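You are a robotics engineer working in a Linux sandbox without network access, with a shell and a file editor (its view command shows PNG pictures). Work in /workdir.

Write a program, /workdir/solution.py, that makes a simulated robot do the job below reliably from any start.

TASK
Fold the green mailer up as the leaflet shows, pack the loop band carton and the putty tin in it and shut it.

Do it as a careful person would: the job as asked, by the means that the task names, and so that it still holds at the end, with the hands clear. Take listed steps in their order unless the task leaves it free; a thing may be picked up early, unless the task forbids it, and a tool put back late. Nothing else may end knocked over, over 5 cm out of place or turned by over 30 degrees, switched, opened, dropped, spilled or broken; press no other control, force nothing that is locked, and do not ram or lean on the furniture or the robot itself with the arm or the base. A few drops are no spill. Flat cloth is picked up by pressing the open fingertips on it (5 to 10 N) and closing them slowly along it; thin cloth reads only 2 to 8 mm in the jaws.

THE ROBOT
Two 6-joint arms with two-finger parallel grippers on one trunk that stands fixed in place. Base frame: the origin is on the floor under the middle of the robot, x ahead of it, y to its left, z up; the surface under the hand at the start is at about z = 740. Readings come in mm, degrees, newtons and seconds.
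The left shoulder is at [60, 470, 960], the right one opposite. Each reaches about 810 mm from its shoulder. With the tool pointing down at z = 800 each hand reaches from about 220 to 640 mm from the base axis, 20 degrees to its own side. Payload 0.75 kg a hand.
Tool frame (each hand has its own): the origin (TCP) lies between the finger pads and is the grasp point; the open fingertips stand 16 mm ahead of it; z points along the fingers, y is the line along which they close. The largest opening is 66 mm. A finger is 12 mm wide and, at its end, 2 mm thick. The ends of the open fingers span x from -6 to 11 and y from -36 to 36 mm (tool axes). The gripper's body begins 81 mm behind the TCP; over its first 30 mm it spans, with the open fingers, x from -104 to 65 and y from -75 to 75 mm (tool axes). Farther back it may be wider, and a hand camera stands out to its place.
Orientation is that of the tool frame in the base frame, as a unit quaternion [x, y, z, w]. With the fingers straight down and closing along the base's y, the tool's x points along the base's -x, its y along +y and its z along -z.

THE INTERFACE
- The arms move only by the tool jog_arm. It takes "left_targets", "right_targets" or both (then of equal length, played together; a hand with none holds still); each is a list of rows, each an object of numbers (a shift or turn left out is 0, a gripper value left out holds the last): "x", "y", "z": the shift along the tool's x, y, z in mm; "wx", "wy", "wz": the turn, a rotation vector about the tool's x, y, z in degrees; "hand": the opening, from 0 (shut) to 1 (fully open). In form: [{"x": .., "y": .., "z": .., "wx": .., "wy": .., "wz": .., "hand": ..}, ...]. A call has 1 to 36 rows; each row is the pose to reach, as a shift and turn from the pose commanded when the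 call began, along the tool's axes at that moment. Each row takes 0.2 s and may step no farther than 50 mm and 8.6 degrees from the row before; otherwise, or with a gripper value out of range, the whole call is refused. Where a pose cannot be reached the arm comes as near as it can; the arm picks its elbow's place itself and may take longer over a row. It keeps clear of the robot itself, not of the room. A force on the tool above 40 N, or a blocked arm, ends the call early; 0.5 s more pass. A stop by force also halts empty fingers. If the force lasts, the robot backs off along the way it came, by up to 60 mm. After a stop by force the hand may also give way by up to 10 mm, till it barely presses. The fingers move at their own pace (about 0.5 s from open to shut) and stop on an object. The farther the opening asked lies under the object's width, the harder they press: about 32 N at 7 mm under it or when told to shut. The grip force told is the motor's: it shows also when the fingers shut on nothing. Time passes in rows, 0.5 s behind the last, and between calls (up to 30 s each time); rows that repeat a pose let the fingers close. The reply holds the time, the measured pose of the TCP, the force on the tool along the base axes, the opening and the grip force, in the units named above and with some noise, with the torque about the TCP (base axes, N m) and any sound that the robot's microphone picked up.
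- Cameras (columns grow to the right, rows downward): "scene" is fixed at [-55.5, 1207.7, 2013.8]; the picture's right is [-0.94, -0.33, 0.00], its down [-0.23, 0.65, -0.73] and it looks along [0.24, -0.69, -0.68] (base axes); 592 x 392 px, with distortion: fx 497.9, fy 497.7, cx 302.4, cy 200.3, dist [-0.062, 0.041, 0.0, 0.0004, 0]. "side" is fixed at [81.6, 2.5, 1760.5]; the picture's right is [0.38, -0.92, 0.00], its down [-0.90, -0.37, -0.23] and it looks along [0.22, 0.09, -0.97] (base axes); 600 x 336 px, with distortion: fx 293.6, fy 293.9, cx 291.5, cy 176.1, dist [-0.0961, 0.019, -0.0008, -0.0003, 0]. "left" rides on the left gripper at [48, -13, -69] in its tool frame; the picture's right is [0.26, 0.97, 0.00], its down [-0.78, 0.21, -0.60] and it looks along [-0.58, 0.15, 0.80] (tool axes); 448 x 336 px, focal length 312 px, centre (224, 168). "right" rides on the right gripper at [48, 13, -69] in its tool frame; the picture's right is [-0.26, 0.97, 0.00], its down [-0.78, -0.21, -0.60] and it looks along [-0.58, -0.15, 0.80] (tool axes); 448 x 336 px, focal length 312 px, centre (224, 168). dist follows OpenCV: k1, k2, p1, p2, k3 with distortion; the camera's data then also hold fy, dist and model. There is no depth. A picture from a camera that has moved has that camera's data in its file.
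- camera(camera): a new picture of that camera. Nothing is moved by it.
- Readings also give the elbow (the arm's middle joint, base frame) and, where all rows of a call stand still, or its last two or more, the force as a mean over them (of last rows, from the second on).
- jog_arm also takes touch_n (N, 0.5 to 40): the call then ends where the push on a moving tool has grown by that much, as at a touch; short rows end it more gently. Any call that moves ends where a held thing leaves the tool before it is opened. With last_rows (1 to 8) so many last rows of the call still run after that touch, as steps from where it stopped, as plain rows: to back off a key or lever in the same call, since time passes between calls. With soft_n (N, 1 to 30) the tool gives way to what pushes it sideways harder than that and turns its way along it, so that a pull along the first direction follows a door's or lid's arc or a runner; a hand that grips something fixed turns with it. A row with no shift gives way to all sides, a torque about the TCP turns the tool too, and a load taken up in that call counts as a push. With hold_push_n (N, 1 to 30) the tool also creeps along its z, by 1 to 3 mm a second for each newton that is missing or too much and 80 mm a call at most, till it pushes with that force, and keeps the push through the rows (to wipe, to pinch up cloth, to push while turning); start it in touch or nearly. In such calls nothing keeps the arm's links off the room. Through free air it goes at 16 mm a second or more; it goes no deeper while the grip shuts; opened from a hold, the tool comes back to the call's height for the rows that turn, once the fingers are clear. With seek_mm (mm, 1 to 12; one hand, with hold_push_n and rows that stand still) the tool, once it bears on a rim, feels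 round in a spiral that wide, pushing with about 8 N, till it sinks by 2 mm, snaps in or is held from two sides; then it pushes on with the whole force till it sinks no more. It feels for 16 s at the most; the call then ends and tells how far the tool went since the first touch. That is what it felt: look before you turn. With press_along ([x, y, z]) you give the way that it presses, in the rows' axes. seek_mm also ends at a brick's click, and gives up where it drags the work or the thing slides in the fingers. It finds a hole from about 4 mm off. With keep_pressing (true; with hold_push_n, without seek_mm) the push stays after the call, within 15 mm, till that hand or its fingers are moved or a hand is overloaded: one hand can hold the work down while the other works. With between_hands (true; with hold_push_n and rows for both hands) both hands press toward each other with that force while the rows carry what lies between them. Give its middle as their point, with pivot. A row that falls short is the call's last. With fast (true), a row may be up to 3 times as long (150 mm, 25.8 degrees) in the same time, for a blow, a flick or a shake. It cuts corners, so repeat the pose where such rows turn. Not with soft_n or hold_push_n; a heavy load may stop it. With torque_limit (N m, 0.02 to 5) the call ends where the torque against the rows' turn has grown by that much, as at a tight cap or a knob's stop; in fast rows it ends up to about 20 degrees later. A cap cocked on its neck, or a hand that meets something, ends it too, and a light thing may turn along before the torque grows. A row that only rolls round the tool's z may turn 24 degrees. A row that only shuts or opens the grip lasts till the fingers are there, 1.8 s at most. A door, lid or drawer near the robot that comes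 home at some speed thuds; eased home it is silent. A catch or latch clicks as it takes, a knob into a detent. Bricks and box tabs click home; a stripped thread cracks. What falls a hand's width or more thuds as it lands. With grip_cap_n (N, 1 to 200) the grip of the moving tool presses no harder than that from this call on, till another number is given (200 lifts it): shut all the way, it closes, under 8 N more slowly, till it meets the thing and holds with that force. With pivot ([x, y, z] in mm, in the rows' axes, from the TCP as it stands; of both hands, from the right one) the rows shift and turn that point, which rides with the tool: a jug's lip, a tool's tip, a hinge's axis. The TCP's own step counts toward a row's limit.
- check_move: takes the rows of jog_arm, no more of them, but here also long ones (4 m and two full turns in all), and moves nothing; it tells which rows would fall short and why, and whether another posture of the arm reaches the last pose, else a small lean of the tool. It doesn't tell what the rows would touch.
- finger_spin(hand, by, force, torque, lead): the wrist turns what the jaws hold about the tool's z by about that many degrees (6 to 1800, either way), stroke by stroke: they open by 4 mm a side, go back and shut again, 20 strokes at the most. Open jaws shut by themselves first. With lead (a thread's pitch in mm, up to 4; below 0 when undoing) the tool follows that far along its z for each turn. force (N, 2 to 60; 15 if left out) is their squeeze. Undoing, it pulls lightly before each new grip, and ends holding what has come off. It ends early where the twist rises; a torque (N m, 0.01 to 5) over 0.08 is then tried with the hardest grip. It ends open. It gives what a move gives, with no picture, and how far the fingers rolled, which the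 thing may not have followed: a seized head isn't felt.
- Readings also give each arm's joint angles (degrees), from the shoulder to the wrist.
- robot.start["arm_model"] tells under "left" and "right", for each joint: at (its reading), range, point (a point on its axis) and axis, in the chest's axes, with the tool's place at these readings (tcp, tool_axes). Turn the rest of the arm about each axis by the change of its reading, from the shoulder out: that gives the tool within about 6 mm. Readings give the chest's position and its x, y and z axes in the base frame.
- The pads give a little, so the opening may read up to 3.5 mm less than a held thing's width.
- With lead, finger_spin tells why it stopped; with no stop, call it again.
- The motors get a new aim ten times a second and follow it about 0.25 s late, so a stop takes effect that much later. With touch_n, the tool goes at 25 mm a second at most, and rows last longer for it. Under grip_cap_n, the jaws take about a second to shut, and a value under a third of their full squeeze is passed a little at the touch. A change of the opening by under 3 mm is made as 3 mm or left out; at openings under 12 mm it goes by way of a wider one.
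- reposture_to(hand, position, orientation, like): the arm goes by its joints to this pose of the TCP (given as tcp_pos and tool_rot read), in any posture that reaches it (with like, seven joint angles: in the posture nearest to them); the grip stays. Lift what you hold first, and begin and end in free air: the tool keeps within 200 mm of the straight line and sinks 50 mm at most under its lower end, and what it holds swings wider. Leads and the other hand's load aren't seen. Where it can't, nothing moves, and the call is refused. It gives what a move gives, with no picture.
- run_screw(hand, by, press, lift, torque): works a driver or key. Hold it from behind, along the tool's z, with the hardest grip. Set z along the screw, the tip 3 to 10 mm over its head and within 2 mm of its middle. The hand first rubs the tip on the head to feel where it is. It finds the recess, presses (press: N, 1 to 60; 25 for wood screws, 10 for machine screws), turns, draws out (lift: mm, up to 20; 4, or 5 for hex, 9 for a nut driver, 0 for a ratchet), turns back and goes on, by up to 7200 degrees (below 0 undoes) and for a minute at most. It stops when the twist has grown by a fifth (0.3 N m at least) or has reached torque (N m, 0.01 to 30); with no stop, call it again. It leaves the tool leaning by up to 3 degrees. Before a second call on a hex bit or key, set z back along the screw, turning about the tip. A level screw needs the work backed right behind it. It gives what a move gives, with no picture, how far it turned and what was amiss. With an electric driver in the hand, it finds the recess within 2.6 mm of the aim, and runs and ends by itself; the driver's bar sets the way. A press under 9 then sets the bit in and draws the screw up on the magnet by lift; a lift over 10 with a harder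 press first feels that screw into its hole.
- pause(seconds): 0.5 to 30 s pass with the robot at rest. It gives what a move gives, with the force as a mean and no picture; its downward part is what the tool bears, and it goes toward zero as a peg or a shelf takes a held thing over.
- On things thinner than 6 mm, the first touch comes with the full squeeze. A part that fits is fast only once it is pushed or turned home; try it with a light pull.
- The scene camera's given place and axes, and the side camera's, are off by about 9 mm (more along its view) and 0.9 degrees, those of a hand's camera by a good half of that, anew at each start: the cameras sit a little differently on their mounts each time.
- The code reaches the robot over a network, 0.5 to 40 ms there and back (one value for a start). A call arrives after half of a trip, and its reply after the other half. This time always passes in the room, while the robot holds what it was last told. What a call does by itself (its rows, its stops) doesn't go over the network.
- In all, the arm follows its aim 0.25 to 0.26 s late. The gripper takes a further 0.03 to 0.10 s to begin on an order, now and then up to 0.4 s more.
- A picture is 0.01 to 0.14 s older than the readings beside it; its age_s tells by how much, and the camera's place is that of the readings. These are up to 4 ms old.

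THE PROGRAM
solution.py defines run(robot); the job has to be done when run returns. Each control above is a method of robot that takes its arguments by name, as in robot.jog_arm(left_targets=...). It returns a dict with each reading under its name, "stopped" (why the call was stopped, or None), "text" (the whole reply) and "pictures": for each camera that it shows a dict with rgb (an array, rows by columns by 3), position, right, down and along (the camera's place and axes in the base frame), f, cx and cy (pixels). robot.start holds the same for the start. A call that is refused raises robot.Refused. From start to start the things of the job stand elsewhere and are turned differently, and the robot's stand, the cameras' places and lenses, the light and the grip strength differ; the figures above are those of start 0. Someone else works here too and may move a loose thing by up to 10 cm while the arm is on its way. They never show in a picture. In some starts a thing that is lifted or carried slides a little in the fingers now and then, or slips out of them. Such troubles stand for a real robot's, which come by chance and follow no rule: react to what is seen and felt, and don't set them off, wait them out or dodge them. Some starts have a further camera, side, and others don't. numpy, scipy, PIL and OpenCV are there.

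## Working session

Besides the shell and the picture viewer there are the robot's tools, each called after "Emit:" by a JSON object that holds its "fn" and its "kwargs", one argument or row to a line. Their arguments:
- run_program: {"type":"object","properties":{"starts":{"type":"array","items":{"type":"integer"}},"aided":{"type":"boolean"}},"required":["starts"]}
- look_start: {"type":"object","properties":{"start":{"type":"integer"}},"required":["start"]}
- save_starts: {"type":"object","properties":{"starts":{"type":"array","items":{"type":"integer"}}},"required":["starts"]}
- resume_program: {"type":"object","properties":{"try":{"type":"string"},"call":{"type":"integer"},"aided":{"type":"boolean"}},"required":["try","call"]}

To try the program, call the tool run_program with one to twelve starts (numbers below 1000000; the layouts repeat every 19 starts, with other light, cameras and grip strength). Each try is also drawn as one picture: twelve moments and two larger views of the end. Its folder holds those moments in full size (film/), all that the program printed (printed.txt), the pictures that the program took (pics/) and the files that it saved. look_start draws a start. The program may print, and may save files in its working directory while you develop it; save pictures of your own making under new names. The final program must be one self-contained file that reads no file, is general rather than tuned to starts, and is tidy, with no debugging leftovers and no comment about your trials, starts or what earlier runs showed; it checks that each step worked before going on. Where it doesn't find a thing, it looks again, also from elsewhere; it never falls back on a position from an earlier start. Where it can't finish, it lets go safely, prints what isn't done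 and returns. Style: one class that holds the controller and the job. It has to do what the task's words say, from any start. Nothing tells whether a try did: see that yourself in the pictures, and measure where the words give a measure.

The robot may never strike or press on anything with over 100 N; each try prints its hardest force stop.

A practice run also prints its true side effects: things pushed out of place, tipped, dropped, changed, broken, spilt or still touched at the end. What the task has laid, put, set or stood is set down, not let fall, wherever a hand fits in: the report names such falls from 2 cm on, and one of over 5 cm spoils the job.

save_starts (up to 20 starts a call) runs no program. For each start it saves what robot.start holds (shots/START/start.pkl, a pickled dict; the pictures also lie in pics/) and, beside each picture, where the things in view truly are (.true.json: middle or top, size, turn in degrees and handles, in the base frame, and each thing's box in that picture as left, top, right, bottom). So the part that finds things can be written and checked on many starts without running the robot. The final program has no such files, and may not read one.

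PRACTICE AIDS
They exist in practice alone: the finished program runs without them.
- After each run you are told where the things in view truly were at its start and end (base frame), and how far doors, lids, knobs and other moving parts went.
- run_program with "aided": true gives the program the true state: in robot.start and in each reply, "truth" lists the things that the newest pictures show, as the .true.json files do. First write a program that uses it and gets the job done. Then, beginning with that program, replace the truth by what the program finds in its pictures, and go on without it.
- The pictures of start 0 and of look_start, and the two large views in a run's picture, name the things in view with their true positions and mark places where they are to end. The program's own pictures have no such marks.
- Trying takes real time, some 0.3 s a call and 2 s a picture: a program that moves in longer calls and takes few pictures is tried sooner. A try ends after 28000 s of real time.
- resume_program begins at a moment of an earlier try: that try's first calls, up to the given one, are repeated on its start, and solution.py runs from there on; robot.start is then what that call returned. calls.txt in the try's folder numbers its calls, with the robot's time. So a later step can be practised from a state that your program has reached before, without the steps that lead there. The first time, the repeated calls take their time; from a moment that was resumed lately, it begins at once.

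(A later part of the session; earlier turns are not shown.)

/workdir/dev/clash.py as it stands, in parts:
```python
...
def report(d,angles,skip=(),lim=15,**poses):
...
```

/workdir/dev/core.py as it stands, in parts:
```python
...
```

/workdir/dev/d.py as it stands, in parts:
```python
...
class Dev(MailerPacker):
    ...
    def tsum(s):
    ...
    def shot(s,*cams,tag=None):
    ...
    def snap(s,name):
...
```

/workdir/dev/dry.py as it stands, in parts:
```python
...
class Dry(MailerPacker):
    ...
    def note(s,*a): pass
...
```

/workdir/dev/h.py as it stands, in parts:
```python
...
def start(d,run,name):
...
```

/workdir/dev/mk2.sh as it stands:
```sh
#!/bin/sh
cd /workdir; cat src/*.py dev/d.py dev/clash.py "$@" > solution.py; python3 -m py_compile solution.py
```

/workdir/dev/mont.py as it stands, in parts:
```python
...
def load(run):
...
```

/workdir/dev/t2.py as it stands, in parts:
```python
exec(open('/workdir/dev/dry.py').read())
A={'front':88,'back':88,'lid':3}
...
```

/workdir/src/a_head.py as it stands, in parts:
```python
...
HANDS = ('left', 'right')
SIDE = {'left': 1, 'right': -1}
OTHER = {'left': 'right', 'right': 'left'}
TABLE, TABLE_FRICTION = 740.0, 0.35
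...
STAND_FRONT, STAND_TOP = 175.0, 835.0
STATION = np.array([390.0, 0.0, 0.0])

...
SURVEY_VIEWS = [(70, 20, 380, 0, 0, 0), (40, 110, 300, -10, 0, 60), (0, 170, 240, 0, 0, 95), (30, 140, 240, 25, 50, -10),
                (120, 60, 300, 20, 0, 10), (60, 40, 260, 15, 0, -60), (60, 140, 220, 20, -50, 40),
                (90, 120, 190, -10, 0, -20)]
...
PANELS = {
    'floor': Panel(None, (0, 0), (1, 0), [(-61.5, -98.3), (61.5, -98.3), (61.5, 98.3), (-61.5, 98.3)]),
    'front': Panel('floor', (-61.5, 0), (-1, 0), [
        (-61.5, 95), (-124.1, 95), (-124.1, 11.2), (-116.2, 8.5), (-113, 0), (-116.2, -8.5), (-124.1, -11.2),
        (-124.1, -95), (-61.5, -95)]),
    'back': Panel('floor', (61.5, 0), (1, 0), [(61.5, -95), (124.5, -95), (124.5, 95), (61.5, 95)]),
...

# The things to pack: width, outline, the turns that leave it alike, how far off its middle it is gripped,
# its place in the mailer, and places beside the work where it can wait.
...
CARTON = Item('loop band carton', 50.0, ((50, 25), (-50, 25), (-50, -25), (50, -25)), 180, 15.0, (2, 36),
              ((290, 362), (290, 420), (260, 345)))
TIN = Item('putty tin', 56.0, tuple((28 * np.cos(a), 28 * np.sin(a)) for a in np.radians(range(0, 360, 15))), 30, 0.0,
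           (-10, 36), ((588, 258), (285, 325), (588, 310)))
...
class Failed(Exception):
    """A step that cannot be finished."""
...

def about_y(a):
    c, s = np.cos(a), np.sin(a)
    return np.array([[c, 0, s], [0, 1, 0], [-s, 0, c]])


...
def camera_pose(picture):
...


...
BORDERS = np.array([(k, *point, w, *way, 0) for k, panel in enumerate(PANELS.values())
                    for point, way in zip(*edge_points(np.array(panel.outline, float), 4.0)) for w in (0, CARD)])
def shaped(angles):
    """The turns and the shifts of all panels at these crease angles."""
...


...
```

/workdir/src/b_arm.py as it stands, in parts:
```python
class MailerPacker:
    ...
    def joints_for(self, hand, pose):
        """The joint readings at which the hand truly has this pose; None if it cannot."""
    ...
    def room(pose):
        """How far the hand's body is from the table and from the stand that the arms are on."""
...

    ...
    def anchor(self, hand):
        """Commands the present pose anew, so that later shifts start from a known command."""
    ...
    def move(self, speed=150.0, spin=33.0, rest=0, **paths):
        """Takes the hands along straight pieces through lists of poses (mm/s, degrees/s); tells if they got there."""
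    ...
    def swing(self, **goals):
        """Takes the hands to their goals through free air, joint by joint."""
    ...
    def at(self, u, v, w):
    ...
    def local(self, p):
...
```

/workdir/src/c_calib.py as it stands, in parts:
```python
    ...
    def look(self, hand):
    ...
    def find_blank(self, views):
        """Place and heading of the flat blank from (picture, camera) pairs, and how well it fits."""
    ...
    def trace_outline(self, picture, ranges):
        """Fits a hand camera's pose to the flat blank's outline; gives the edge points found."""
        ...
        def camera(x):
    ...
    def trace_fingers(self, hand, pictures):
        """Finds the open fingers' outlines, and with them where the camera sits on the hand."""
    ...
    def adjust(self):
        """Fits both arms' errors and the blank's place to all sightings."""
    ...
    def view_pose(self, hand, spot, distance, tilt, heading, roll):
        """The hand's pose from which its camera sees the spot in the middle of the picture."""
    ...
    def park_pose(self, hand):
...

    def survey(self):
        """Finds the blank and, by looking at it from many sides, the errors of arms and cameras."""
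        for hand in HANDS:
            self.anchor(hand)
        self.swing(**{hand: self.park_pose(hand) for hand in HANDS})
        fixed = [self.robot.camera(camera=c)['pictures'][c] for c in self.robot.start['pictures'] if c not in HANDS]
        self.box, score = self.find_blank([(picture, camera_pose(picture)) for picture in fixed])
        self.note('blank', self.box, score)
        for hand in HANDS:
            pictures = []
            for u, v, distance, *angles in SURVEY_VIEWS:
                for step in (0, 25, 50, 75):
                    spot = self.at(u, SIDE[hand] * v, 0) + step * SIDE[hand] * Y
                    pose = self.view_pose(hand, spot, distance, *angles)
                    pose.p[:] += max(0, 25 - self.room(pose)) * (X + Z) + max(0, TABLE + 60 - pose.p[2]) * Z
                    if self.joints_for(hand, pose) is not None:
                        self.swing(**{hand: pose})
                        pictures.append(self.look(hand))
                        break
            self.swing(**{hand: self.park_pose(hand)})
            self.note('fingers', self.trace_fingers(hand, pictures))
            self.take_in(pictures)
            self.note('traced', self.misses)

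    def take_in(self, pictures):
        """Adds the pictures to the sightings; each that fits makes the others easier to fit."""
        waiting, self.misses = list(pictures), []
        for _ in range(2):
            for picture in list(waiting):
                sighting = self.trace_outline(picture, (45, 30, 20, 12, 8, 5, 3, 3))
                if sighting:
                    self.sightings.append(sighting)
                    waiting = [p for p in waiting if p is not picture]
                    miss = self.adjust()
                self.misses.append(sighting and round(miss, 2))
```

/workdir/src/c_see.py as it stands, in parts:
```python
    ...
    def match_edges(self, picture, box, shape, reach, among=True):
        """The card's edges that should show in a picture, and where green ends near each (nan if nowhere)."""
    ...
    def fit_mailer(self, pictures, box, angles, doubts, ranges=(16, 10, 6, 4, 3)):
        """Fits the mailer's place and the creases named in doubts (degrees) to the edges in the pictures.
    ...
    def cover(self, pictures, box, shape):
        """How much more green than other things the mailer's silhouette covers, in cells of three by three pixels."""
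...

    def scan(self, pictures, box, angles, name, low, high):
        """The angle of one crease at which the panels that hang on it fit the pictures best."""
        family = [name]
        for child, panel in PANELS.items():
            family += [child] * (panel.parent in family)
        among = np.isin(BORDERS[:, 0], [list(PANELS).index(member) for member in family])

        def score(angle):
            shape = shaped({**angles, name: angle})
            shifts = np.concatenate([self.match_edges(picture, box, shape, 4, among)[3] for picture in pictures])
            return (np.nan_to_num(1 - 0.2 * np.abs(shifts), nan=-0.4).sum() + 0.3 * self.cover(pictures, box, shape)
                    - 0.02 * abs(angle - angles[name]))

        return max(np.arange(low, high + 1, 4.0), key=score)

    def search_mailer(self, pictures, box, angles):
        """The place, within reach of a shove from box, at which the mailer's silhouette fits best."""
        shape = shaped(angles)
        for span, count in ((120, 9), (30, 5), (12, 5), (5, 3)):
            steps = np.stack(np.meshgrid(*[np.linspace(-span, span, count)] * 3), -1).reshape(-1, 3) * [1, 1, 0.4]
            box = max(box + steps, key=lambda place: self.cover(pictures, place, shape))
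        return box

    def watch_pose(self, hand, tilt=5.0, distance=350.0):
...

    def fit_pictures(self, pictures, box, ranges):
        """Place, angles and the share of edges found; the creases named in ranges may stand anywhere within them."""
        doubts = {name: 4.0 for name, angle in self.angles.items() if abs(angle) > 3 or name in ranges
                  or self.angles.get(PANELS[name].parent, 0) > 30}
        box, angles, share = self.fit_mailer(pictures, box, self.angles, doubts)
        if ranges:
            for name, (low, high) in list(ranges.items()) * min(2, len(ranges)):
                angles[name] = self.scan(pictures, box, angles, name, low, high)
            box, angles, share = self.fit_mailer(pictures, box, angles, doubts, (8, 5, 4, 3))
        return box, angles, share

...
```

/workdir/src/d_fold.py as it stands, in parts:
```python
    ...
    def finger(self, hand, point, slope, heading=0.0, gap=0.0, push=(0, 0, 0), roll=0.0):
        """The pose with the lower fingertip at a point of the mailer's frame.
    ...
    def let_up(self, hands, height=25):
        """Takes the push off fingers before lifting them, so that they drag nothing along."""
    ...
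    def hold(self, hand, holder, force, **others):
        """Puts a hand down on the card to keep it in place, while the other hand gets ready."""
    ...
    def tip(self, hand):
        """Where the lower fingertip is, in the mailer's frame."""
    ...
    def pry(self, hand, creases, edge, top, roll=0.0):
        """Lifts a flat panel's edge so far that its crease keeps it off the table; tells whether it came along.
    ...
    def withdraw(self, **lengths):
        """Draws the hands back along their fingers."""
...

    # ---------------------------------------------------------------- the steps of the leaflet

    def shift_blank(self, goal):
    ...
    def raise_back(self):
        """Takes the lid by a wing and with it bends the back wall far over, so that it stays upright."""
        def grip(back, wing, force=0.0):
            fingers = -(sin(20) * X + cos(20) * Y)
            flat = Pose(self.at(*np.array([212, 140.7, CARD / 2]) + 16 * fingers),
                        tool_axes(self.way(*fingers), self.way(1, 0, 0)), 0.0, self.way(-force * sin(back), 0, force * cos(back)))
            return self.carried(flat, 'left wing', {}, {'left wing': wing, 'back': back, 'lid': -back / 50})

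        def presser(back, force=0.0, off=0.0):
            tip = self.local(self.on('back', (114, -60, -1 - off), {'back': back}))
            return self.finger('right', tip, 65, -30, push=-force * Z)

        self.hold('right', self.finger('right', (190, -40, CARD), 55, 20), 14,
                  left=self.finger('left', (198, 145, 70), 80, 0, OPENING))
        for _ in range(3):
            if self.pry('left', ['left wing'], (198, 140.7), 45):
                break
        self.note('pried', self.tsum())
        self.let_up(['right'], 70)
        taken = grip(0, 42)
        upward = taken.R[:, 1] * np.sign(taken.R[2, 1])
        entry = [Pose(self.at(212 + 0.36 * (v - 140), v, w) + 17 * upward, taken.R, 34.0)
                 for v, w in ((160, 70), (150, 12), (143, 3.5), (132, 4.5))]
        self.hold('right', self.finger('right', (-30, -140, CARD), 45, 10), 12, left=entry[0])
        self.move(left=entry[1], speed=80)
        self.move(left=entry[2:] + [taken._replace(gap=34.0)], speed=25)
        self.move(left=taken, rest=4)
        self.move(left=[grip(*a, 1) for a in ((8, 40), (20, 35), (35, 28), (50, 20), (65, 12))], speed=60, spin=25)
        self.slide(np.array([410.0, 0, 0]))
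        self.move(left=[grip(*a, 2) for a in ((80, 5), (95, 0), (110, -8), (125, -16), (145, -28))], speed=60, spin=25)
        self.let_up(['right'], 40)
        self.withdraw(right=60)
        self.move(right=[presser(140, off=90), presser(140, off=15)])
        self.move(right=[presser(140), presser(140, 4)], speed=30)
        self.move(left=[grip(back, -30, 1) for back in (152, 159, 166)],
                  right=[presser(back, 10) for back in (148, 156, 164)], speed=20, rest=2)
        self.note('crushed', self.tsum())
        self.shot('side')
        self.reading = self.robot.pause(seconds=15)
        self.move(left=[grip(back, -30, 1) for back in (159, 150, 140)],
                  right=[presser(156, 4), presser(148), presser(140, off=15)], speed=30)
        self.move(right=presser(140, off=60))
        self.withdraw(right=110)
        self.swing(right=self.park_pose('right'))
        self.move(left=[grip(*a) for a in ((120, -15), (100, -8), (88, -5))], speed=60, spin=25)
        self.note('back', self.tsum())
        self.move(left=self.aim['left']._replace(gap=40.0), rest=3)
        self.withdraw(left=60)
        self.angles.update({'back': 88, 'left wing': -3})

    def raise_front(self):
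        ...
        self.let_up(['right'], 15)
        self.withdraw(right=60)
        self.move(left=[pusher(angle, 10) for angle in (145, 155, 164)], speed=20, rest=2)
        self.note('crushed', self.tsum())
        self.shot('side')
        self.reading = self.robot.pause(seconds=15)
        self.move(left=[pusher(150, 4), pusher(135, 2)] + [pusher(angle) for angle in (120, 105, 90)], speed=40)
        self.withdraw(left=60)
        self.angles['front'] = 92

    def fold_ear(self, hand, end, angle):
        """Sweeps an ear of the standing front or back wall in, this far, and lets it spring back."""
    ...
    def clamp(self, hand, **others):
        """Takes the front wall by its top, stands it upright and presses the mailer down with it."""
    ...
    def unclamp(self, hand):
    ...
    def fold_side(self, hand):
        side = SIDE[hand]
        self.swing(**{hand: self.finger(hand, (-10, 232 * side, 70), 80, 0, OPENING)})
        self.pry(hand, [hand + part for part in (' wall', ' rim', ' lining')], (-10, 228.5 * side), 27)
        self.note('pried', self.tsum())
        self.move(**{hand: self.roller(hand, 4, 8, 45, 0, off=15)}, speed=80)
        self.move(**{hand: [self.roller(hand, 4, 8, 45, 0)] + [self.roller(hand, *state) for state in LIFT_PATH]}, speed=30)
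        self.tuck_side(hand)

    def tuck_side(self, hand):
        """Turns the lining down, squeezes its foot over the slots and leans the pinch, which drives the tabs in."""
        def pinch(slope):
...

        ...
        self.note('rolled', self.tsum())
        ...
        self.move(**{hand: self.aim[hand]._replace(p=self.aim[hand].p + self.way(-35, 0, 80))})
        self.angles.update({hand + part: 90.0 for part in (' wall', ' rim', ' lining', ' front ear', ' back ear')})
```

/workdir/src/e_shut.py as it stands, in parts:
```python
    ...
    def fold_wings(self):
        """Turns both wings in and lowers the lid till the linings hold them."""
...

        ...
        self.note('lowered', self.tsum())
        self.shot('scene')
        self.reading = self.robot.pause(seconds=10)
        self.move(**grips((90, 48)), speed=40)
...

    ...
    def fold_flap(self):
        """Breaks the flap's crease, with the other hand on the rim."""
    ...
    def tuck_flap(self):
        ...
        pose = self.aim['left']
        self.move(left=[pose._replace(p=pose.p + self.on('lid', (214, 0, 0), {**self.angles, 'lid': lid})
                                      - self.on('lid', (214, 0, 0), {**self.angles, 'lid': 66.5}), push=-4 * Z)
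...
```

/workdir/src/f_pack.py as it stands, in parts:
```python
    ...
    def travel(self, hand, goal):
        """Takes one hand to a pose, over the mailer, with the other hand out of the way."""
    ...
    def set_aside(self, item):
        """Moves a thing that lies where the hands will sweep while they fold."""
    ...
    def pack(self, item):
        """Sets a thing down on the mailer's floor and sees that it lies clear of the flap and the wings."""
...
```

```bash
cd /workdir; grep -h -i -E "pinched|crushed|back |swept|LOC" runs/041_start16/log.txt runs/050_start16/log.txt | cut -c1-200 | head -24; python3 - <<'E'
import pickle
for run in ('041_start16','049_start16','050_start16'):
    rec=pickle.load(open(f'/workdir/runs/{run}/rec.pkl','rb'))
    o=[]
    for r in rec:
        if 'aim' in r:
            for h in('left','right'):
                if r['aim'][h][2]==0: o.append(f"{r['n']}{h[0]}:{r['reply'][h+'_gripper_width']}")
    print(run,' '.join(o[::2]))
E
cat dev/vt.py | head -30; cat dev/dry.py | head -30
```

```text
47 LOC 310.18,13.80,6.19 vs 305.00,10.00,6.00 share 0.71 
74 crushed @404,-6,741 y-2 t0 BW:149.2 L:19.5 LBE:-27.8 LLW:-24.1 RBE:-27.8
80 back @401,-2,742 y0 t0 BW:83.7 L:3 LBE:-40.3 LLW:-5.6 RBE:-39.7
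85 LOC 390.67,23.30,-2.01 vs 386.00,19.00,-2.00 share 0.52 BW=78.3~2.8(83.7) L=-2.1~4.7(5.3) LLW=-3.0~10.0(-5.2)
113 swept @392,20,741 y-4 t0 BW:92.2 FW:128.4 L:5.3 LLW:-5.2 RBE:-39.6
116 crushed @405,17,741 y-2 t0 BW:91.7 FW:143.2 L:5.3 LFE:-12.7 RBE:-39.5 RFE:-12.7
123 LOC 416.21,22.37,-0.80 vs 411.00,18.00,-1.00 share 0.73 FW=74.3~0.3(74.6) BW=90.2~0.8(91.2) L=6.4~1.3(5.3) LLW=-4.2~1.4(-5.2)
292 pinched @390,2,742 y-1 t0 L:5.8 LIW:101.8 LLW:-5.3 LWT:77.4
303 LOC 399.35,5.81,-0.56 vs 394.00,2.00,-1.00 share 0.74 FW=87.7~0.3(88.2) BW=93.3~0.4(88.6) L=33.6~0.5(36.0) LFE=89.8~4.0(89.5) LBE=90.0~4.0(89.6) LOW=90.3~0.7(89.7) LWT=90.0~4.0(77.6) LIW=90.0~4.0(
308 pinched @394,2,741 y-1 t0 BW:91.2 L:36.6 LLW:86.9 LWT:77.6 RLW:87.4
316 LOC 399.38,5.20,-0.30 vs 394.00,3.00,0.00 share 0.85 FW=87.5~0.5(88.3) BW=92.0~0.6(91.2) L=35.9~0.9(36.3) TF=55.5~0.6(56.2) LFE=89.7~4.0(89.5) LBE=90.0~4.0(89.6) LOW=89.9~0.9(89.7) LWT=90.0~4.0(77
329 LOC 401.25,5.24,-0.94 vs 395.00,3.00,-1.00 share 0.86 FW=87.3~0.4(88.2) BW=91.7~0.6(90.8) L=35.3~0.8(35.9) TF=61.6~0.7(61.3) LFE=89.5~4.0(89.5) LBE=90.0~4.0(89.6) LOW=89.9~0.9(89.7) LWT=90.1~4.0(7
041_start16 40l:0.0 41l:0.0 42l:0.0 43l:0.0 44l:0.0 48r:0.0 50r:0.0 52r:0.0 54r:0.0 56r:0.0 58r:0.0 60r:0.0 62r:0.0 64r:0.0 66l:1.9 67l:1.9 68l:1.9 69l:1.9 70l:1.9 71l:1.9 72l:1.9 73l:1.9 74l:2.7 77l:1.9 78l:1.9 79l:1.9 80l:1.9 81r:0.0 86r:0.0 88r:0.0 90r:0.0 92r:0.0 94r:0.0 96r:0.0 98r:0.0 100r:0.0 102r:0.0 104r:0.0 106r:0.0 108r:0.0 110r:0.0 113r:0.0 115r:0.0 119r:0.0
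049_start16 242l:2.3 243l:2.3 244l:2.3 245l:2.3 246l:2.3 247r:0.0 254r:2.3 256r:2.3 259r:2.3 261r:2.3 263r:2.3 265r:2.3 267r:2.3 269r:2.3 270r:2.3 271r:2.3 272r:2.3 274l:15.3 275l:20.6 276l:26.7 277r:2.3
050_start16 286l:0.0 288l:0.0 292l:1.9 293l:1.9 294l:1.9 297l:1.9 304r:0.0 306r:0.0 308l:1.9 309l:1.9 312l:1.9 313r:0.0 315r:0.0 317r:0.0 318r:0.0 319r:0.0 320r:0.0 321r:0.0 322r:0.0 323r:0.0 324r:0.0 325r:0.0 327r:0.0
exec(open('/workdir/dev/core.py').read()); exec(open('/workdir/dev/h.py').read().split('def sync')[0])
import time
rng=np.random.default_rng(0)
class Cam:
    def camera(s,camera): return s.r['reply']
def test(run,snap,ns,ranges,guess={},shove=0):
    rec={r['n']:r for r in load(run)}; d=stub(int(run.split(':')[1])); st=pickle.load(open(f'/workdir/runs/{snap}','rb')); d.__dict__.update({k:v for k,v in st.items() if k!='aim'}); d.robot=Cam()
    A={}; 
    for n in sorted(rec):
        if n<=max(ns):
            for x in rec[n]['reply'].get('truth',[]):
                if x['name']=='green mailer': tb=np.array([*x['centre'][:2],x['yaw']+90.])
                elif 'now' in x: A[''.join(w[0] for w in x['name'].split()[2:]).upper()]=x['now']
    pics=[]
    for n in ns: d.robot.r=rec[n]; d.reading=rec[n]['state']; pics.append(d.look(rec[n]['cam']))
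    d.angles={k:A.get(v,st['angles'].get(k,0)) for k,v in TN.items()}; T=dict(d.angles); d.angles.update(guess); d.box=tb+[5,4,0]+shove*rng.uniform(-1,1,3)*[1,1,0.3]
    it=iter(pics); d.look=lambda h:next(it); d.located=lambda r,sh:print(run,ns,'d',d.box-tb,'sh %.2f'%sh,' '.join(f"{TN[k]}={d.angles[k]:.0f}({T[k]:.0f})" for k in T if k in ranges or abs(T[k]-d.angles[k])>5),end=' ')
    t=time.time(); d.locate(ranges,[rec[n]['cam'] for n in ns]); print('%.1fs'%(time.time()-t))
def pairs(run):
    c=[r for r in load(run) if r['kind']=='cam' and r['cam'] in HANDS]; return [(a['n'],b['n']) for a,b in zip(c,c[1:]) if b['n']==a['n']+1]
if __name__=='__main__':
    S='049_start16/snap_box.pkl'; ears={f'{h} {e} ear':(-70,110) for h in HANDS for e in('front','back')}
    for run in('40:16','41:16','42:16','43:16','44:16','45:16'):
        for ns in pairs(run):
            test(run,S,ns,{'back':(0,130),'front':(0,130),**ears},{**dict.fromkeys(ears,0),'back':88,'front':90,'lid':0},4)
    for ns in pairs('49:16')+pairs('41:16'): test('49:16' if ns[0]>200 else '41:16',S,ns,{},shove=95)
    test('51:16',S,(333,334),{'lid':(30,100),'flap':(30,110)},{'lid':90,'flap':90}); test('52:16',S,(337,338),{'lid':(30,100),'flap':(30,110)},{'lid':90,'flap':90}); test('53:16',S,(332,333),{'lid':(30,100),'flap':(30,110)},{'lid':90,'flap':90},60)
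exec(open('/workdir/dev/core.py').read())
import inspect as _i
class _R:
    def __init__(s,d): s.d=d
    def pause(s,**k): return s.d.reading
class Dry(MailerPacker):
    lim=6
    def __init__(s,box,angles={}):
        MailerPacker.__init__(s,stub(16).robot); s.robot=_R(s); s.box=np.array(box,float); s.angles.update(angles); s.lines={}; s.T=0
        s.aim={h:s.park_pose(h) for h in HANDS}
    def note(s,*a): pass
    def tsum(s): return ''
    def shot(s,*a,**k): pass
    def locate(s,*a,**k): pass
    def pose(s,h): return s.aim[h] if h in s.aim and hasattr(s,'lines') else MailerPacker.pose(s,h)
    def joints(s,h): return s.joints_for(h,s.aim[h]) if hasattr(s,'lines') else MailerPacker.joints(s,h)
    def motor_rows(s,h,poses): return [(p,0,0) for p in poses]
    def play(s,plan):
        fr=[f for f in _i.stack()[2:] if f.function not in('move','swing','withdraw','press','hold','let_up','<module>')]
        where=' '.join(f'{f.function}:{f.lineno}' for f in fr[:2][::-1]) if fr else 'top'
        n=len(next(iter(plan.values()))); s.T+=n*0.2+0.5; bad={}
        for k in list(range(0,n,2))+[n-1]:
            for h,rows in plan.items(): s.aim[h]=rows[k][0]
            for h in plan:
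                p=s.aim[h]; j=jmargin(h,p)
                if j<0: q=inverse(h,p.p-p.R@TIP,p.R); bad[h[0]+' joints']=min(bad.get(h[0]+' joints',(99,)),(j,fmt(np.degrees(q)) if q is not None else ''))
                for g,a,b in card_gap(s,p,s.angles,('table',)):
                    if g<s.lim and (a!='finger' or (s.fingers and b not in s.touch and g<2)): key=f'{h[0]} {a}/{b}'; bad[key]=min(bad.get(key,(99,)),(g,k/n))
            g,a,b=hand_gap(s.aim['left'],s.aim['right'])
            if g<20: bad['hh']=min(bad.get('hh',(99,)),(g,a+'/'+b))
```

```bash
cd /workdir; python3 dev/tr.py 41 70-86 BW L LLW LBE RBE | cut -c1-150; python3 dev/tr.py 41 108-123 BW FW L LFE | cut -c1-150; python3 dev/tr.py 42 124-180 BW FW L LFE LBE RFE RBE | awk 'NR%3==0' | cut -c1-150; cat dev/tr.py
```

```text
70 jog_a 121.0 @403,-2,741 y-1 t0
71 jog_a 121.9 @403,-2,741 y-1 t0
72 jog_a 124.5 @403,-3,741 y-1 t0 BW:136.2
73 jog_a 125.9 @403,-3,741 y-1 t0 BW:136.7
74 jog_a 129.9 @404,-6,741 y-2 t0 BW:149.2
75 cam None @404,-6,741 y-2 t0 BW:149.3
76 pause 145.4 @403,-6,741 y-1 t0 BW:160.1
77 jog_a 148.5 @403,-6,741 y-1 t0 BW:136.5
78 jog_a 149.4 @403,-6,741 y-1 t0 BW:136.3
79 jog_a 150.7 @403,-6,741 y-1 t0 BW:136.3
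80 jog_a 153.9 @401,-2,742 y0 t0 BW:83.7
81 jog_a 155.4 @401,-2,741 y0 t0 BW:83.7
82 jog_a 156.3 @401,-2,741 y0 t0 BW:83.7
83 jog_a 162.0 @386,19,741 y-2 t0
84 cam None @386,19,741 y-2 t0
85 cam None @386,19,741 y-2 t0
86 jog_a 165.4 @386,19,741 y-2 t0 BW:95.2
108 jog_a 201.3 @392,19,741 y-4 t0 BW:94.7
109 jog_a 202.4 @392,19,741 y-4 t0 BW:92.3
110 jog_a 203.8 @392,19,741 y-4 t0 BW:92.2
111 jog_a 204.9 @392,19,741 y-4 t0 BW:92.2
112 repos 205.7 @392,19,741 y-4 t0 BW:92.2
113 jog_a 211.7 @392,20,741 y-4 t0 BW:92.2
114 jog_a 213.0 @394,20,741 y-4 t0 BW:92.0
115 jog_a 214.0 @394,20,741 y-4 t0 BW:92.0
116 jog_a 216.7 @405,17,741 y-2 t0 BW:91.7
117 cam None @405,17,741 y-2 t0 BW:91.7
118 pause 232.2 @405,17,741 y-2 t0 BW:91.7
119 jog_a 235.6 @411,18,741 y-1 t0 BW:91.2
120 jog_a 236.5 @411,18,741 y-1 t0 BW:91.2
121 jog_a 239.7 @411,18,741 y-1 t0
122 cam None @411,18,741 y-1 t0
123 cam None @411,18,741 y-1 t0
126 jog_a 243.8 @411,18,741 y-1 t0 BW:91.2
129 jog_a 248.7 @410,19,742 y-1 t0 BW:91.0
132 jog_a 258.4 @411,19,742 y-1 t0 BW:90.6
135 jog_a 272.8 @411,19,742 y-1 t0 BW:90.0
138 jog_a 281.2 @411,19,742 y-1 t0 BW:87.6
141 jog_a 295.2 @412,19,742 y-1 t0 BW:87.6
144 jog_a 302.1 @412,20,741 y-1 t0
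147 jog_a 305.6 @412,20,741 y-1 t0 BW:87.6
150 jog_a 310.0 @414,19,742 y-1 t0 BW:87.7
153 jog_a 320.7 @415,21,742 y0 t0 BW:86.9
156 jog_a 334.9 @415,22,742 y0 t0 BW:85.6
159 jog_a 343.5 @415,22,742 y0 t0 BW:85.7
162 jog_a 357.5 @415,22,742 y0 t0 BW:85.7
165 jog_a 365.0 @415,22,741 y0 t0
exec(open('/workdir/dev/core.py').read())
rec=load(sys.argv[1]); a,b=map(int,sys.argv[2].split('-')); keys=sys.argv[3].split(',') if len(sys.argv)>3 else None
for r in rec:
    if a<=r['n']<=b:
        o=[]
        for x in r['reply'].get('truth',[]):
            if x['name']=='green mailer': o.append('@%d,%d,%d y%d t%d'%(*x['centre'],x['yaw']+90,x['tilt']))
            elif 'now' in x:
                k=''.join(w[0] for w in x['name'].split()[2:]).upper()
                if (keys is None and abs(x['now'])>2) or (keys and k in keys): o.append(f"{k}:{x['now']}")
        print(r['n'],r['kind'][:5],r['reply'].get('t'),*sorted(o))
```

```bash
cd /workdir; python3 dev/tr.py 41 69-86 BW,L,LLW,LBE,RBE | cut -c1-150; python3 dev/tr.py 41 113-120 BW,FW,L,LFE | cut -c1-150
```

```text
69 jog_a 119.2 @403,-2,741 y-1 t0 LBE:-0.8 LLW:-26.3 RBE:-1.2
70 jog_a 121.0 @403,-2,741 y-1 t0 LBE:-2.3 LLW:-26.3 RBE:-2.3
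71 jog_a 121.9 @403,-2,741 y-1 t0 LBE:-2.4 LLW:-26.3 RBE:-2.4
72 jog_a 124.5 @403,-3,741 y-1 t0 BW:136.2 L:7.4 LBE:-2.6 LLW:-26.3 RBE:-2.6
73 jog_a 125.9 @403,-3,741 y-1 t0 BW:136.7 L:6.7 LBE:-2.9 LLW:-26.4 RBE:-2.9
74 jog_a 129.9 @404,-6,741 y-2 t0 BW:149.2 L:19.5 LBE:-27.8 LLW:-24.1 RBE:-27.8
75 cam None @404,-6,741 y-2 t0 BW:149.3 L:19.4 LBE:-27.9 LLW:-24.1 RBE:-27.9
76 pause 145.4 @403,-6,741 y-1 t0 BW:160.1 L:5.3 LBE:-71.5 LLW:-27.9 RBE:-70.4
77 jog_a 148.5 @403,-6,741 y-1 t0 BW:136.5 L:2.9 LBE:-40.4 LLW:-28.5 RBE:-39.7
78 jog_a 149.4 @403,-6,741 y-1 t0 BW:136.3 L:2.9 LBE:-40.4 LLW:-28.4 RBE:-39.7
79 jog_a 150.7 @403,-6,741 y-1 t0 BW:136.3 L:2.9 LBE:-40.4 LLW:-28.4 RBE:-39.7
80 jog_a 153.9 @401,-2,742 y0 t0 BW:83.7 L:3.0 LBE:-40.3 LLW:-5.6 RBE:-39.7
81 jog_a 155.4 @401,-2,741 y0 t0 BW:83.7 L:3.6 LBE:-40.3 LLW:-5.6 RBE:-39.7
82 jog_a 156.3 @401,-2,741 y0 t0 BW:83.7 L:3.6 LBE:-40.3 LLW:-5.6 RBE:-39.7
83 jog_a 162.0 @386,19,741 y-2 t0 L:5.3 LLW:-5.2
84 cam None @386,19,741 y-2 t0 L:5.3 LLW:-5.2
85 cam None @386,19,741 y-2 t0 L:5.3 LLW:-5.2
86 jog_a 165.4 @386,19,741 y-2 t0 BW:95.2 L:5.3 LLW:-5.2 RBE:-39.7
113 jog_a 211.7 @392,20,741 y-4 t0 BW:92.2 FW:128.4 L:5.3 LFE:0.6
114 jog_a 213.0 @394,20,741 y-4 t0 BW:92.0 FW:129.4 L:5.3 LFE:0.5
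115 jog_a 214.0 @394,20,741 y-4 t0 BW:92.0 FW:129.5 L:5.3 LFE:0.5
116 jog_a 216.7 @405,17,741 y-2 t0 BW:91.7 FW:143.2 L:5.3 LFE:-12.7
117 cam None @405,17,741 y-2 t0 BW:91.7 FW:143.2 L:5.3 LFE:-12.7
118 pause 232.2 @405,17,741 y-2 t0 BW:91.7 FW:148.3 L:5.3 LFE:-27.8
119 jog_a 235.6 @411,18,741 y-1 t0 BW:91.2 FW:74.7 L:5.3 LFE:-12.9
120 jog_a 236.5 @411,18,741 y-1 t0 BW:91.2 FW:74.6 L:5.3 LFE:-12.9
```

```bash
cd /workdir; grep -h -E "traced|blank|fingers|box" runs/05[456]_start2/log.txt runs/012_start16/log.txt | cut -c1-200; cat runs/056_start2/log.txt | cut -c1-200 | tail -32; cat dev/core.py; ls runs/056_start2; tail -3 runs/056_start2/calls.txt
```

```text
    L=(P-[*d.box[:2],TABLE])@about_z(np.radians(d.box[2]))
5 blank 346.00,16.00,-34.00 0.84
22 fingers True
22 traced 0.20,0.18,0.23,0.22,0.25,0.29,0.31,0.31
39 fingers True
39 traced 0.29,0.30,0.30,0.31,0.31,0.34,0.34,0.37
39 box 349.43,22.10,-34.22 350.00,25.00,-34.00
5 blank 314.00,8.00,2.00 0.87
22 fingers True
22 traced True 0.16
22 traced True 0.15
22 traced True 0.18
22 traced True 0.20
22 traced True 0.28
22 traced True 0.33
22 traced True 0.35
22 traced True 0.36
39 fingers True
39 traced True 0.33
39 traced True 0.32
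39 traced True 0.32
39 traced True 0.34
39 traced True 0.34
39 traced True 0.36
39 traced True 0.38
39 traced True 0.39
39 box 315.31,-6.45,1.64 311.00,-11.00,2.00
39 SNAP cal
41 look loop band carton 401.38,331.24,740.00,-62.28 0.54 T 395,333,749 y117 t0
43 look loop band carton 398.92,329.88,740.00,-62.28 0.44 T 395,333,749 y117 t0
47 clutter {(280, np.float64(360.0)): np.float64(0.09090909090909091), (600, np.float64(300.0)): np.float64(0.0)}
49 look loop band carton 400.27,330.35,740.00,-61.92 0.48 T 395,333,749 y117 t0
51 look loop band carton 399.33,330.19,740.00,-62.28 0.48 T 395,333,749 y117 t0
53 peek 380.20,322.35,740.00,-63.00 0.38 grip 399.33,330.19,740.00,117.72 22 600.00,300.00,740.00,0.00 T 395,333,749 y117 t0
56 look loop band carton 400.25,330.43,740.00,-62.28 0.48 T 395,333,749 y117 t0
58 look loop band carton 398.53,330.24,740.00,-62.28 0.48 T 395,333,749 y117 t0
60 peek 380.12,322.48,740.00,-63.00 0.33 grip 398.53,330.24,740.00,117.72 22 600.00,300.00,740.00,0.00 T 395,333,749 y117 t0
63 look loop band carton 400.93,329.93,740.00,-62.28 0.46 T 395,333,749 y117 t0
65 look loop band carton 398.84,330.54,740.00,-62.28 0.48 T 395,333,749 y117 t0
67 peek 396.08,330.34,740.00,-63.00 0.40 grip 398.84,330.54,740.00,117.72 22 600.00,300.00,740.00,0.00 T 395,333,749 y117 t0
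70 gripped 48.60 14.10
73 slid -2.13,-5.95,3.17 0.27
74 carried True -0.12,0.11,-0.86 T 604,303,750 y0 t0
79 look loop band carton 607.56,299.12,740.00,-4.14 0.50 T 604,304,749 y0 t0
81 look loop band carton 606.61,300.31,740.00,0.36 0.52 T 604,304,749 y0 t0
83 look putty tin 341.01,-235.79,740.00,0.00 0.67 T 337,-236,749 y-42 t0
85 clutter {(595, np.float64(-260.0)): np.float64(0.0)}
87 look putty tin 340.39,-236.63,740.00,0.00 0.73 T 337,-236,749 y-42 t0
89 peek 336.87,-237.65,740.00,0.00 0.71 grip 340.39,-236.63,740.00,0.00 10 595.00,-260.00,740.00,330.00 T 337,-236,749 y-42 t0
92 gripped 49.90 0.00
97 look putty tin 340.16,-309.20,740.00,0.00 0.56 T 337,-306,749 y-46 t0
99 look putty tin 339.26,-306.93,740.00,0.00 0.60 T 337,-306,749 y-46 t0
101 peek 336.77,-307.37,740.00,0.00 0.67 grip 339.26,-306.93,740.00,60.00 10 595.00,-260.00,740.00,60.00 T 337,-306,749 y-46 t0
104 gripped 54.30 14.20
107 slid -2.00,9.87,15.02 -0.02
108 carried True 1.56,-0.65,0.55 T 597,-259,751 y-46 t1
113 look putty tin 598.66,-258.76,740.00,0.00 0.56 T 597,-259,749 y-46 t0
115 look putty tin 599.07,-260.20,740.00,0.00 0.67 T 597,-259,749 y-46 t0
115 SNAP aside
import pickle,sys,json,glob
exec(''.join(open(f).read() for f in sorted(glob.glob('/workdir/src/*.py'))))
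exec(open('/workdir/dev/d.py').read())
sys.path.insert(0,'/workdir/dev')
from mont import load
np.set_printoptions(precision=1,suppress=True,linewidth=200)
class Stub:
    Refused=Exception
def stub(k):
    r=Stub(); r.start=pickle.load(open(f'/workdir/shots/{k}/start.pkl','rb')); m=MailerPacker(r); m.note=lambda *a:None; return m
def truth(k):
    o={}
    for f in glob.glob(f'/workdir/shots/{k}/pics/*.true.json'):
        j=json.load(open(f))
        for x in (j['things'] if isinstance(j,dict) else j): o.setdefault(x['name'],x)
    return o
exec(open('/workdir/dev/clash.py').read())
calls.txt
film
film.png
log.txt
pics
printed.txt
rec.pkl
snap_aside.pkl
snap_cal.pkl
solution.py
113 184.5 s camera
114 186.5 s jog_arm
115 186.5 s camera
```

```bash
cd /workdir; python3 - <<'E'
import re
def sub(f,a,b,n=1):
    s=open(f).read(); assert s.count(a)>=1,(f,a); open(f,'w').write(s.replace(a,b) if n==0 else s.replace(a,b,n))
# survey with guard
s=open('src/c_calib.py').read(); i=s.index('    def survey(self):')
s=s[:i]+'''    def survey(self):
        """Finds the blank and, by looking at it from many sides, the errors of arms and cameras."""
        for hand in HANDS:
            self.anchor(hand)
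        for attempt in range(4):
            self.errors, self.sightings, self.clear_view = {hand: np.zeros(18) for hand in HANDS}, [], {}
            self.aim = {hand: self.pose(hand) for hand in HANDS}
            views = []
            for hand in HANDS if attempt else ():
                self.travel(hand, self.view_pose(hand, np.array([360.0, 60 * SIDE[hand], TABLE]), 420, 0, 0, 0))
                picture = self.look(hand)
                views.append((picture, picture['camera']))
            self.park()
            for name in set(self.robot.start['pictures']) - set(HANDS):
                picture = self.robot.camera(camera=name)['pictures'][name]
                views.append((picture, camera_pose(picture)))
            self.box, score = self.find_blank(views)
            self.note('blank', self.box, score)
            if score > 0.4 and all(self.calibrate(hand) for hand in HANDS):
                return
        raise Failed('the flat mailer was not found')

    def calibrate(self, hand):
        """Looks at the blank from many sides with one hand; tells whether all pictures agree."""
        pictures = []
        for u, v, distance, *angles in SURVEY_VIEWS:
            for step in (0, 25, 50, 75):
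                spot = self.at(u, SIDE[hand] * v, 0) + step * SIDE[hand] * Y
                pose = self.view_pose(hand, spot, distance, *angles)
                pose.p[:] += max(0, 25 - self.room(pose)) * (X + Z) + max(0, TABLE + 60 - pose.p[2]) * Z
                if self.joints_for(hand, pose) is not None:
                    self.swing(**{hand: pose})
                    pictures.append(self.look(hand))
                    break
        self.swing(**{hand: self.park_pose(hand)})
        if len(pictures) < 5 or not self.trace_fingers(hand, pictures):
            return False
        traced, miss = [], np.inf
        for k in list(range(len(pictures))) * 2:
            sighting = k not in traced and self.trace_outline(pictures[k], (45, 30, 20, 12, 8, 5, 3, 3))
            if sighting:
                self.sightings.append(sighting)
                traced.append(k)
                miss = self.adjust()
        self.note('traced', len(traced), len(pictures), miss)
        return len(traced) >= max(5, len(pictures) - 2) and miss < 0.7

'''
s=s.replace('''    def survey(self):''','''    def park(self):
        self.swing(**{hand: self.park_pose(hand) for hand in HANDS})

    def survey(self):''')
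open('src/c_calib.py','w').write(s)
# joint guesses
s=open('src/c_see.py').read(); i=s.index('    def scan('); j=s.index('    def search_mailer')
s=s[:i]+'''    def scan(self, pictures, box, angles, guesses):
        """The angles with that guess, about some of the creases, at which the panels on them fit the pictures best."""
        family = list(guesses[0])
        for child, panel in PANELS.items():
            family += [child] * (panel.parent in family)
        among = np.isin(BORDERS[:, 0], [list(PANELS).index(member) for member in family])

        def score(guess):
            shape = shaped({**angles, **guess})
            shifts = np.concatenate([self.match_edges(picture, box, shape, 4, among)[3] for picture in pictures])
            return (np.nan_to_num(1 - 0.2 * np.abs(shifts), nan=-0.4).sum() + 0.3 * self.cover(pictures, box, shape)
                    - 0.02 * sum(abs(angle - angles[name]) for name, angle in guess.items()))

        return {**angles, **max(guesses, key=score)}

'''+s[j:s.index('    def fit_pictures')]+'''    def fit_pictures(self, pictures, box, doubts):
        """Place, angles and the share of edges found; doubts holds lists of guesses, of which one each is right."""
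        named = {name for guesses in doubts for name in guesses[0]}
        loose = {name: 4.0 for name, angle in self.angles.items()
                 if abs(angle) > 3 or name in named or self.angles.get(PANELS[name].parent, 0) > 30}
        box, angles, share = self.fit_mailer(pictures, box, self.angles, loose)
        if doubts:
            for guesses in list(doubts) * min(2, len(doubts)):
                angles = self.scan(pictures, box, angles, guesses)
            box, angles, share = self.fit_mailer(pictures, box, angles, loose, (8, 5, 4, 3))
        return box, angles, share

    def locate(self, doubts, hands):
        """Looks at the mailer from where the hands are and renews its place and angles; tells if they fit."""
        pictures = [self.look(hand) for hand in hands]
        fit = self.fit_pictures(pictures, self.box, doubts)
        if fit[2] < 0.55:
            found = self.search_mailer(pictures, self.box, self.angles)
            fit = max(fit, self.fit_pictures(pictures, found, doubts), key=lambda fit: fit[2])
        if fit[2] > 0.35:
            self.box, self.angles = fit[:2]
        self.located({name for guesses in doubts for name in guesses[0]}, fit[2])
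        return fit[2] > 0.35

    def inspect(self, *doubts, hands=HANDS):
        """Looks at the mailer from above; if the pictures do not fit, again from elsewhere and with every crease in doubt."""
        for tilt, distance in ((5, 350), (-15, 400), (15, 420)):
            self.swing(**{hand: self.watch_pose(hand, tilt, distance) for hand in hands})
            if self.locate(doubts, hands):
                return
            doubts = [between(name, -40, 120) for name in self.angles]
        raise Failed('the mailer was lost from sight')
'''
open('src/c_see.py','w').write(s)
sub('src/a_head.py','def about_y(a):','''def between(name, low, high):
    """The guesses for a crease that may stand anywhere in a range."""
    return [{name: angle} for angle in np.arange(low, high + 1, 4.0)]


def about_y(a):''')
sub('src/a_head.py','STATION = np.array([390.0, 0.0, 0.0])','''
# Where the mailer lies (x, y, heading) while it is flat, and once its back wall stands.
FLAT_STATION, STATION = np.array([300.0, 20.0, 8.0]), np.array([390.0, 0.0, 0.0])''')
E
cat > dev/t10.py <<'E'
exec(open('/workdir/dev/dry.py').read())
A={'back':88,'front':87,'lid':-3,**{f'{h} {e} ear':88 for h in HANDS for e in('front','back')}}
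d=Dry((390,0,0),A)
for hand in HANDS:
  for slope,heading,roll in((35,-25,0),(25,-25,0),(35,-10,0),(35,-25,90),(45,-25,180),(35,-15,180),(42,-26,0)):
    for w in (30,45):
        p=d.finger(hand,(68,78*SIDE[hand],w),slope,heading,roll=roll)
        print(slope,heading,roll,w,report(d,A,('back',),**{hand:p}))
E
python3 dev/t10.py
```

```text
35 -25 0 30 l 68,61,70,-30 cam/left wing:0 rail/left wing:0 finger/left back ear:1
35 -25 0 45 l 68,60,70,-29 cam/left wing:0 finger/left wing:0 rail/left wing:0
25 -25 0 30 l 65,69,76,-35 finger/left back ear:3 rail/table:3 rail/left wing:4
25 -25 0 45 l 67,69,76,-34 rail/left wing:2 finger/left back ear:2 finger/left wing:3
35 -10 0 30 l 84,73,55,-34 rail/left wing:0 finger/left back ear:0 finger/left wing:4
35 -10 0 45 l 84,72,56,-32 rail/left wing:0 finger/left back ear:0 finger/left wing:2
35 -25 90 30 l 69,61,69,-120 finger/left back ear:0 housing/left wing:0 finger/left wing:6
35 -25 90 45 l 70,61,70,-119 finger/left wing:0 finger/lid:2 finger/left back ear:3
45 -25 180 30 l 71,52,64,156 finger/left wing:0 rail/left wing:0 finger/left back ear:1
45 -25 180 45 l 72,51,65,158 finger/left wing:0 finger/left back ear:1 rail/left wing:1
35 -15 180 30 l 81,69,59,146 finger/left back ear:0 rail/left wing:0 finger/left wing:5
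35 -15 180 45 l 82,68,60,148 finger/left back ear:0 rail/left wing:0 finger/left wing:3
42 -26 0 30 l 67,54,67,-25 cam/left wing:0 rail/left wing:0 finger/left back ear:1
42 -26 0 45 l 67,53,68,-24 cam/left wing:0 finger/left wing:0 rail/left wing:0
35 -25 0 30 r 68,61,70,-30 cam/right wing:0 rail/right wing:0 finger/right back ear:1
35 -25 0 45 r 68,60,70,-29 cam/right wing:0 finger/right wing:0 rail/right wing:0
25 -25 0 30 r 65,69,76,-35 finger/right back ear:3 rail/table:3 rail/right wing:4
25 -25 0 45 r 67,69,76,-34 rail/right wing:2 finger/right back ear:2 finger/right wing:3
35 -10 0 30 r 84,73,55,-34 rail/right wing:0 finger/right back ear:0 finger/right wing:4
35 -10 0 45 r 84,72,56,-32 rail/right wing:0 finger/right back ear:0 finger/right wing:2
35 -25 90 30 r 69,61,69,-120 finger/right back ear:0 housing/right wing:0 finger/right wing:6
35 -25 90 45 r 70,61,70,-119 finger/right wing:0 finger/lid:2 finger/right back ear:3
45 -25 180 30 r 71,52,64,156 finger/right wing:0 rail/right wing:0 finger/right back ear:1
45 -25 180 45 r 72,51,65,158 finger/right wing:0 finger/right back ear:1 rail/right wing:1
35 -15 180 30 r 81,69,59,146 finger/right back ear:0 rail/right wing:0 finger/right wing:5
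35 -15 180 45 r 82,68,60,148 finger/right back ear:0 rail/right wing:0 finger/right wing:3
42 -26 0 30 r 67,54,67,-25 cam/right wing:0 rail/right wing:0 finger/right back ear:1
42 -26 0 45 r 67,53,68,-24 cam/right wing:0 finger/right wing:0 rail/right wing:0
```

```bash
cd /workdir; cat > dev/ed.py <<'E'
def sub(f,a,b,n=1):
    f='/workdir/src/'+f; s=open(f).read(); assert s.count(a)>=1,(f,a); assert n==0 or s.count(a)==n,(f,a,s.count(a)); open(f,'w').write(s.replace(a,b))
def method(f,name,new):
    import re
    f='/workdir/src/'+f; s=open(f).read(); i=s.index(f'    def {name}(')
    m=re.search(r'\n    (def |@static|# -----)',s[i+5:]); j=i+5+m.start()+1 if m else len(s)
    open(f,'w').write(s[:i]+(new.strip('\n')+'\n'+('\n' if m else '') if new.strip() else '')+s[j:])
E
python3 - <<'E'
exec(open('/workdir/dev/ed.py').read())
sub('d_fold.py','''        def grip(back, wing, force=0.0):''','''        def grip(back, wing, force=0.0):
            lid = np.interp(back, (0, 90, 160), (0, -3, -10))''')
sub('d_fold.py',"'lid': -back / 50}","'lid': lid}")
sub('d_fold.py','''for back in (152, 159, 166)],
                  right=[presser(back, 10) for back in (148, 156, 164)]''','''for back in (150, 156, 162)],
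                  right=[presser(back, 10) for back in (148, 154, 160)]''')
sub('d_fold.py',"for back in (159, 150, 140)],","for back in (156, 148, 140)],")
sub('d_fold.py',"(100, -8), (88, -5))]","(100, -8), (91, -5))]")
sub('d_fold.py',"self.angles.update({'back': 88, 'left wing': -3})","self.angles.update({'back': 90.0, 'left wing': -4.0, 'left back ear': -30.0, 'right back ear': -30.0})")
sub('d_fold.py',"self.angles['front'] = 92","self.angles.update({'front': 88.0, 'left front ear': -12.0, 'right front ear': -12.0})")
sub('d_fold.py',"        self.shot('side')\n","",2)
sub('d_fold.py','''        self.move(left=taken, rest=4)
        self.move(left=[grip(*a, 1)''','''        self.move(left=taken, rest=4)
        if not self.pinches('left'):
            return self.retreat()
        self.move(left=[grip(*a, 1)''')
sub('d_fold.py','''    # ---------------------------------------------------------------- the steps of the leaflet
''','''    def pinches(self, hand):
        return 0.5 < self.reading[hand + '_gripper_width'] < 8

    def retreat(self):
        """Lets go of the card, draws the hands out and parks them."""
        for hand in HANDS:
            here = self.pose(hand)
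            if self.local(here.p)[2] < 200 and abs(here.p[1]) < 300:
                self.aim[hand] = here._replace(gap=self.aim[hand].gap)
                self.move(**{hand: self.aim[hand]._replace(gap=max(here.gap, 20.0) if self.pinches(hand) else None)}, rest=3)
                self.withdraw(**{hand: 90})
        self.park()

    # ---------------------------------------------------------------- the steps of the leaflet
''')
sub('d_fold.py','''        self.angles.update({hand + part: 90.0 for part in (' wall', ' rim', ' lining', ' front ear', ' back ear')})
''','''        self.angles.update({hand + part: 90.0 for part in (' wall', ' rim', ' lining', ' front ear', ' back ear')})

    def seat_rim(self, hand):
        """Presses a rolled side home."""
        self.hold(hand, self.finger(hand, (-5, 92.5 * SIDE[hand], 68), 60, 10), 24)
        self.note('seated', self.clicks, self.tip(hand), self.tsum())
        self.let_up([hand], 50)
''')
sub('d_fold.py','''        self.pry(hand, [hand + part for part in (' wall', ' rim', ' lining')], (-10, 228.5 * side), 27)
''','''        for _ in range(3):
            if self.pry(hand, [hand + part for part in (' wall', ' rim', ' lining')], (-10, 228.5 * side), 27):
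                break
''')
sub('e_shut.py',"        self.shot('scene')\n","",3)
E
cat > src/g_job.py <<'E'

    # ---------------------------------------------------------------- the job

    def bring_blank(self):
        for _ in range(4):
            self.inspect()
            if (np.abs(self.box - FLAT_STATION) < (12, 15, 5)).all():
                return
            self.shift_blank(FLAT_STATION)
        raise Failed('the flat mailer could not be brought within reach')

    def make_back(self):
        for _ in range(3):
            self.bring_blank()
            self.raise_back()
            self.inspect(between('back', 0, 120), between('left wing', -40, 60), *(between(hand + ' back ear', -60, 10) for hand in HANDS))
            if self.angles['back'] > 70:
                return
        raise Failed('the back wall does not stand')

    def make_front(self):
        for _ in range(3):
            self.raise_front()
            self.inspect(between('front', 0, 120), *(between(hand + ' front ear', -60, 10) for hand in HANDS))
            if self.angles['front'] > 65:
                return
        raise Failed('the front wall does not stand')

    def make_ears(self, hand):
        ears = {end: f'{hand} {end} ear' for end in ('front', 'back')}
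        for angle in (145, 152, 158, 158):
            for end, name in ears.items():
                if self.angles[name] < 75:
                    self.fold_ear(hand, end, angle)
            self.inspect(*(between(name, -50, 110) for name in ears.values()), hands=[hand])
            if min(self.angles[name] for name in ears.values()) >= 75:
                return
        raise Failed(f'the {hand} ears do not stay in')

    def make_side(self, hand):
        self.fold_side(hand)
        self.seat_rim(hand)
        self.inspect(hands=[hand])

    def holding(self, hand, *steps):
        self.clamp(hand)
        self.inspect(hands=[OTHER[hand]])
        for step in steps:
            step(OTHER[hand])
        self.unclamp(hand)
        self.inspect()

    def shut(self):
        self.fold_wings()
        self.inspect(between('lid', 0, 70))
        self.fold_flap()
        self.inspect(between('lid', 10, 70), between('flap', 0, 100), hands=['left'])
        self.tuck_flap()
        self.let_up(['right'], 50)
        self.inspect(LID_STATES)

    def stages(self):
        return [('cal', self.survey), ('aside', lambda: [self.set_aside(item) for item in (CARTON, TIN)]),
                ('back', self.make_back), ('front', self.make_front),
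                ('ears', lambda: self.holding('right', self.make_ears)),
                ('right', lambda: self.holding('left', self.make_ears, self.make_side)),
                ('left', lambda: self.holding('right', self.make_side)),
                ('packed', lambda: [self.pack(item) for item in (CARTON, TIN)]), ('shut', self.shut), ('end', self.park)]
E
python3 - <<'E'
exec(open('/workdir/dev/ed.py').read())
sub('a_head.py','# The things to pack:','''# How the lid may stand after the flap was pushed at the front wall: with the flap inside it, or outside.
LID_STATES = ([{'lid': lid, 'flap': 90 + 0.65 * (90 - lid)} for lid in range(62, 92, 4)]
              + [{'lid': lid, 'flap': flap} for lid in range(30, 92, 6) for flap in (50, 60, 70)])

# The things to pack:''')
E
cat > dev/job.py <<'E'
def main(d):
    d.hide=()
    names=[n for n,_ in Dev.stages(d)]; first=0
    if RESUME: start(d,*RESUME); first=names.index(RESUME[1])+1
    for name,step in d.stages()[first:]:
        d.tag=name; step(); d.snap(name)
        if name=='cal': d.tsum(); d.off=0 if d.tbox is None else d.box-d.tbox
        if name==STOP: break
E
cat > dev/go.sh <<'E'
#!/bin/sh
# dev/go.sh [RUN SNAP] [STOP]
cd /workdir
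if [ $# -ge 2 ]; then echo "RESUME=('$1','$2'); STOP='$3'"; else echo "RESUME=None; STOP='$1'"; fi > dev/cfg.py
sh dev/mk2.sh dev/h.py dev/job.py dev/cfg.py
E
sh dev/go.sh; timeout 550 python3 dev/fake.py 2 70
```

```text
calls 6 pics 3 sim s 6 cpu 1
5 blank 354.00,28.00,-32.00 0.87
6 
  File "solution.py", line 719, in <genexpr>
    if score > 0.4 and all(self.calibrate(hand) for hand in HANDS):
                           ~~~~~~~~~~~~~~^^^^^^
  File "solution.py", line 733, in calibrate
    pictures.append(self.look(hand))
                    ~~~~~~~~~^^^^^^
  File "solution.py", line 561, in look
    picture = self.robot.camera(camera=hand)['pictures'][hand]
              ~~~~~~~~~~~~~~~~~^^^^^^^^^^^^^
  File "solution.py", line 1570, in call
    r=getattr(s._r,name)(**kw); s._d.seen(name,kw,r); return r
  File "/workdir/dev/fake.py", line 58, in camera
    P=solid(i,x[None])[0]
      ~~~~~^^^^^^^^^^^
TypeError: solid() missing 1 required positional argument: 'origins'
```

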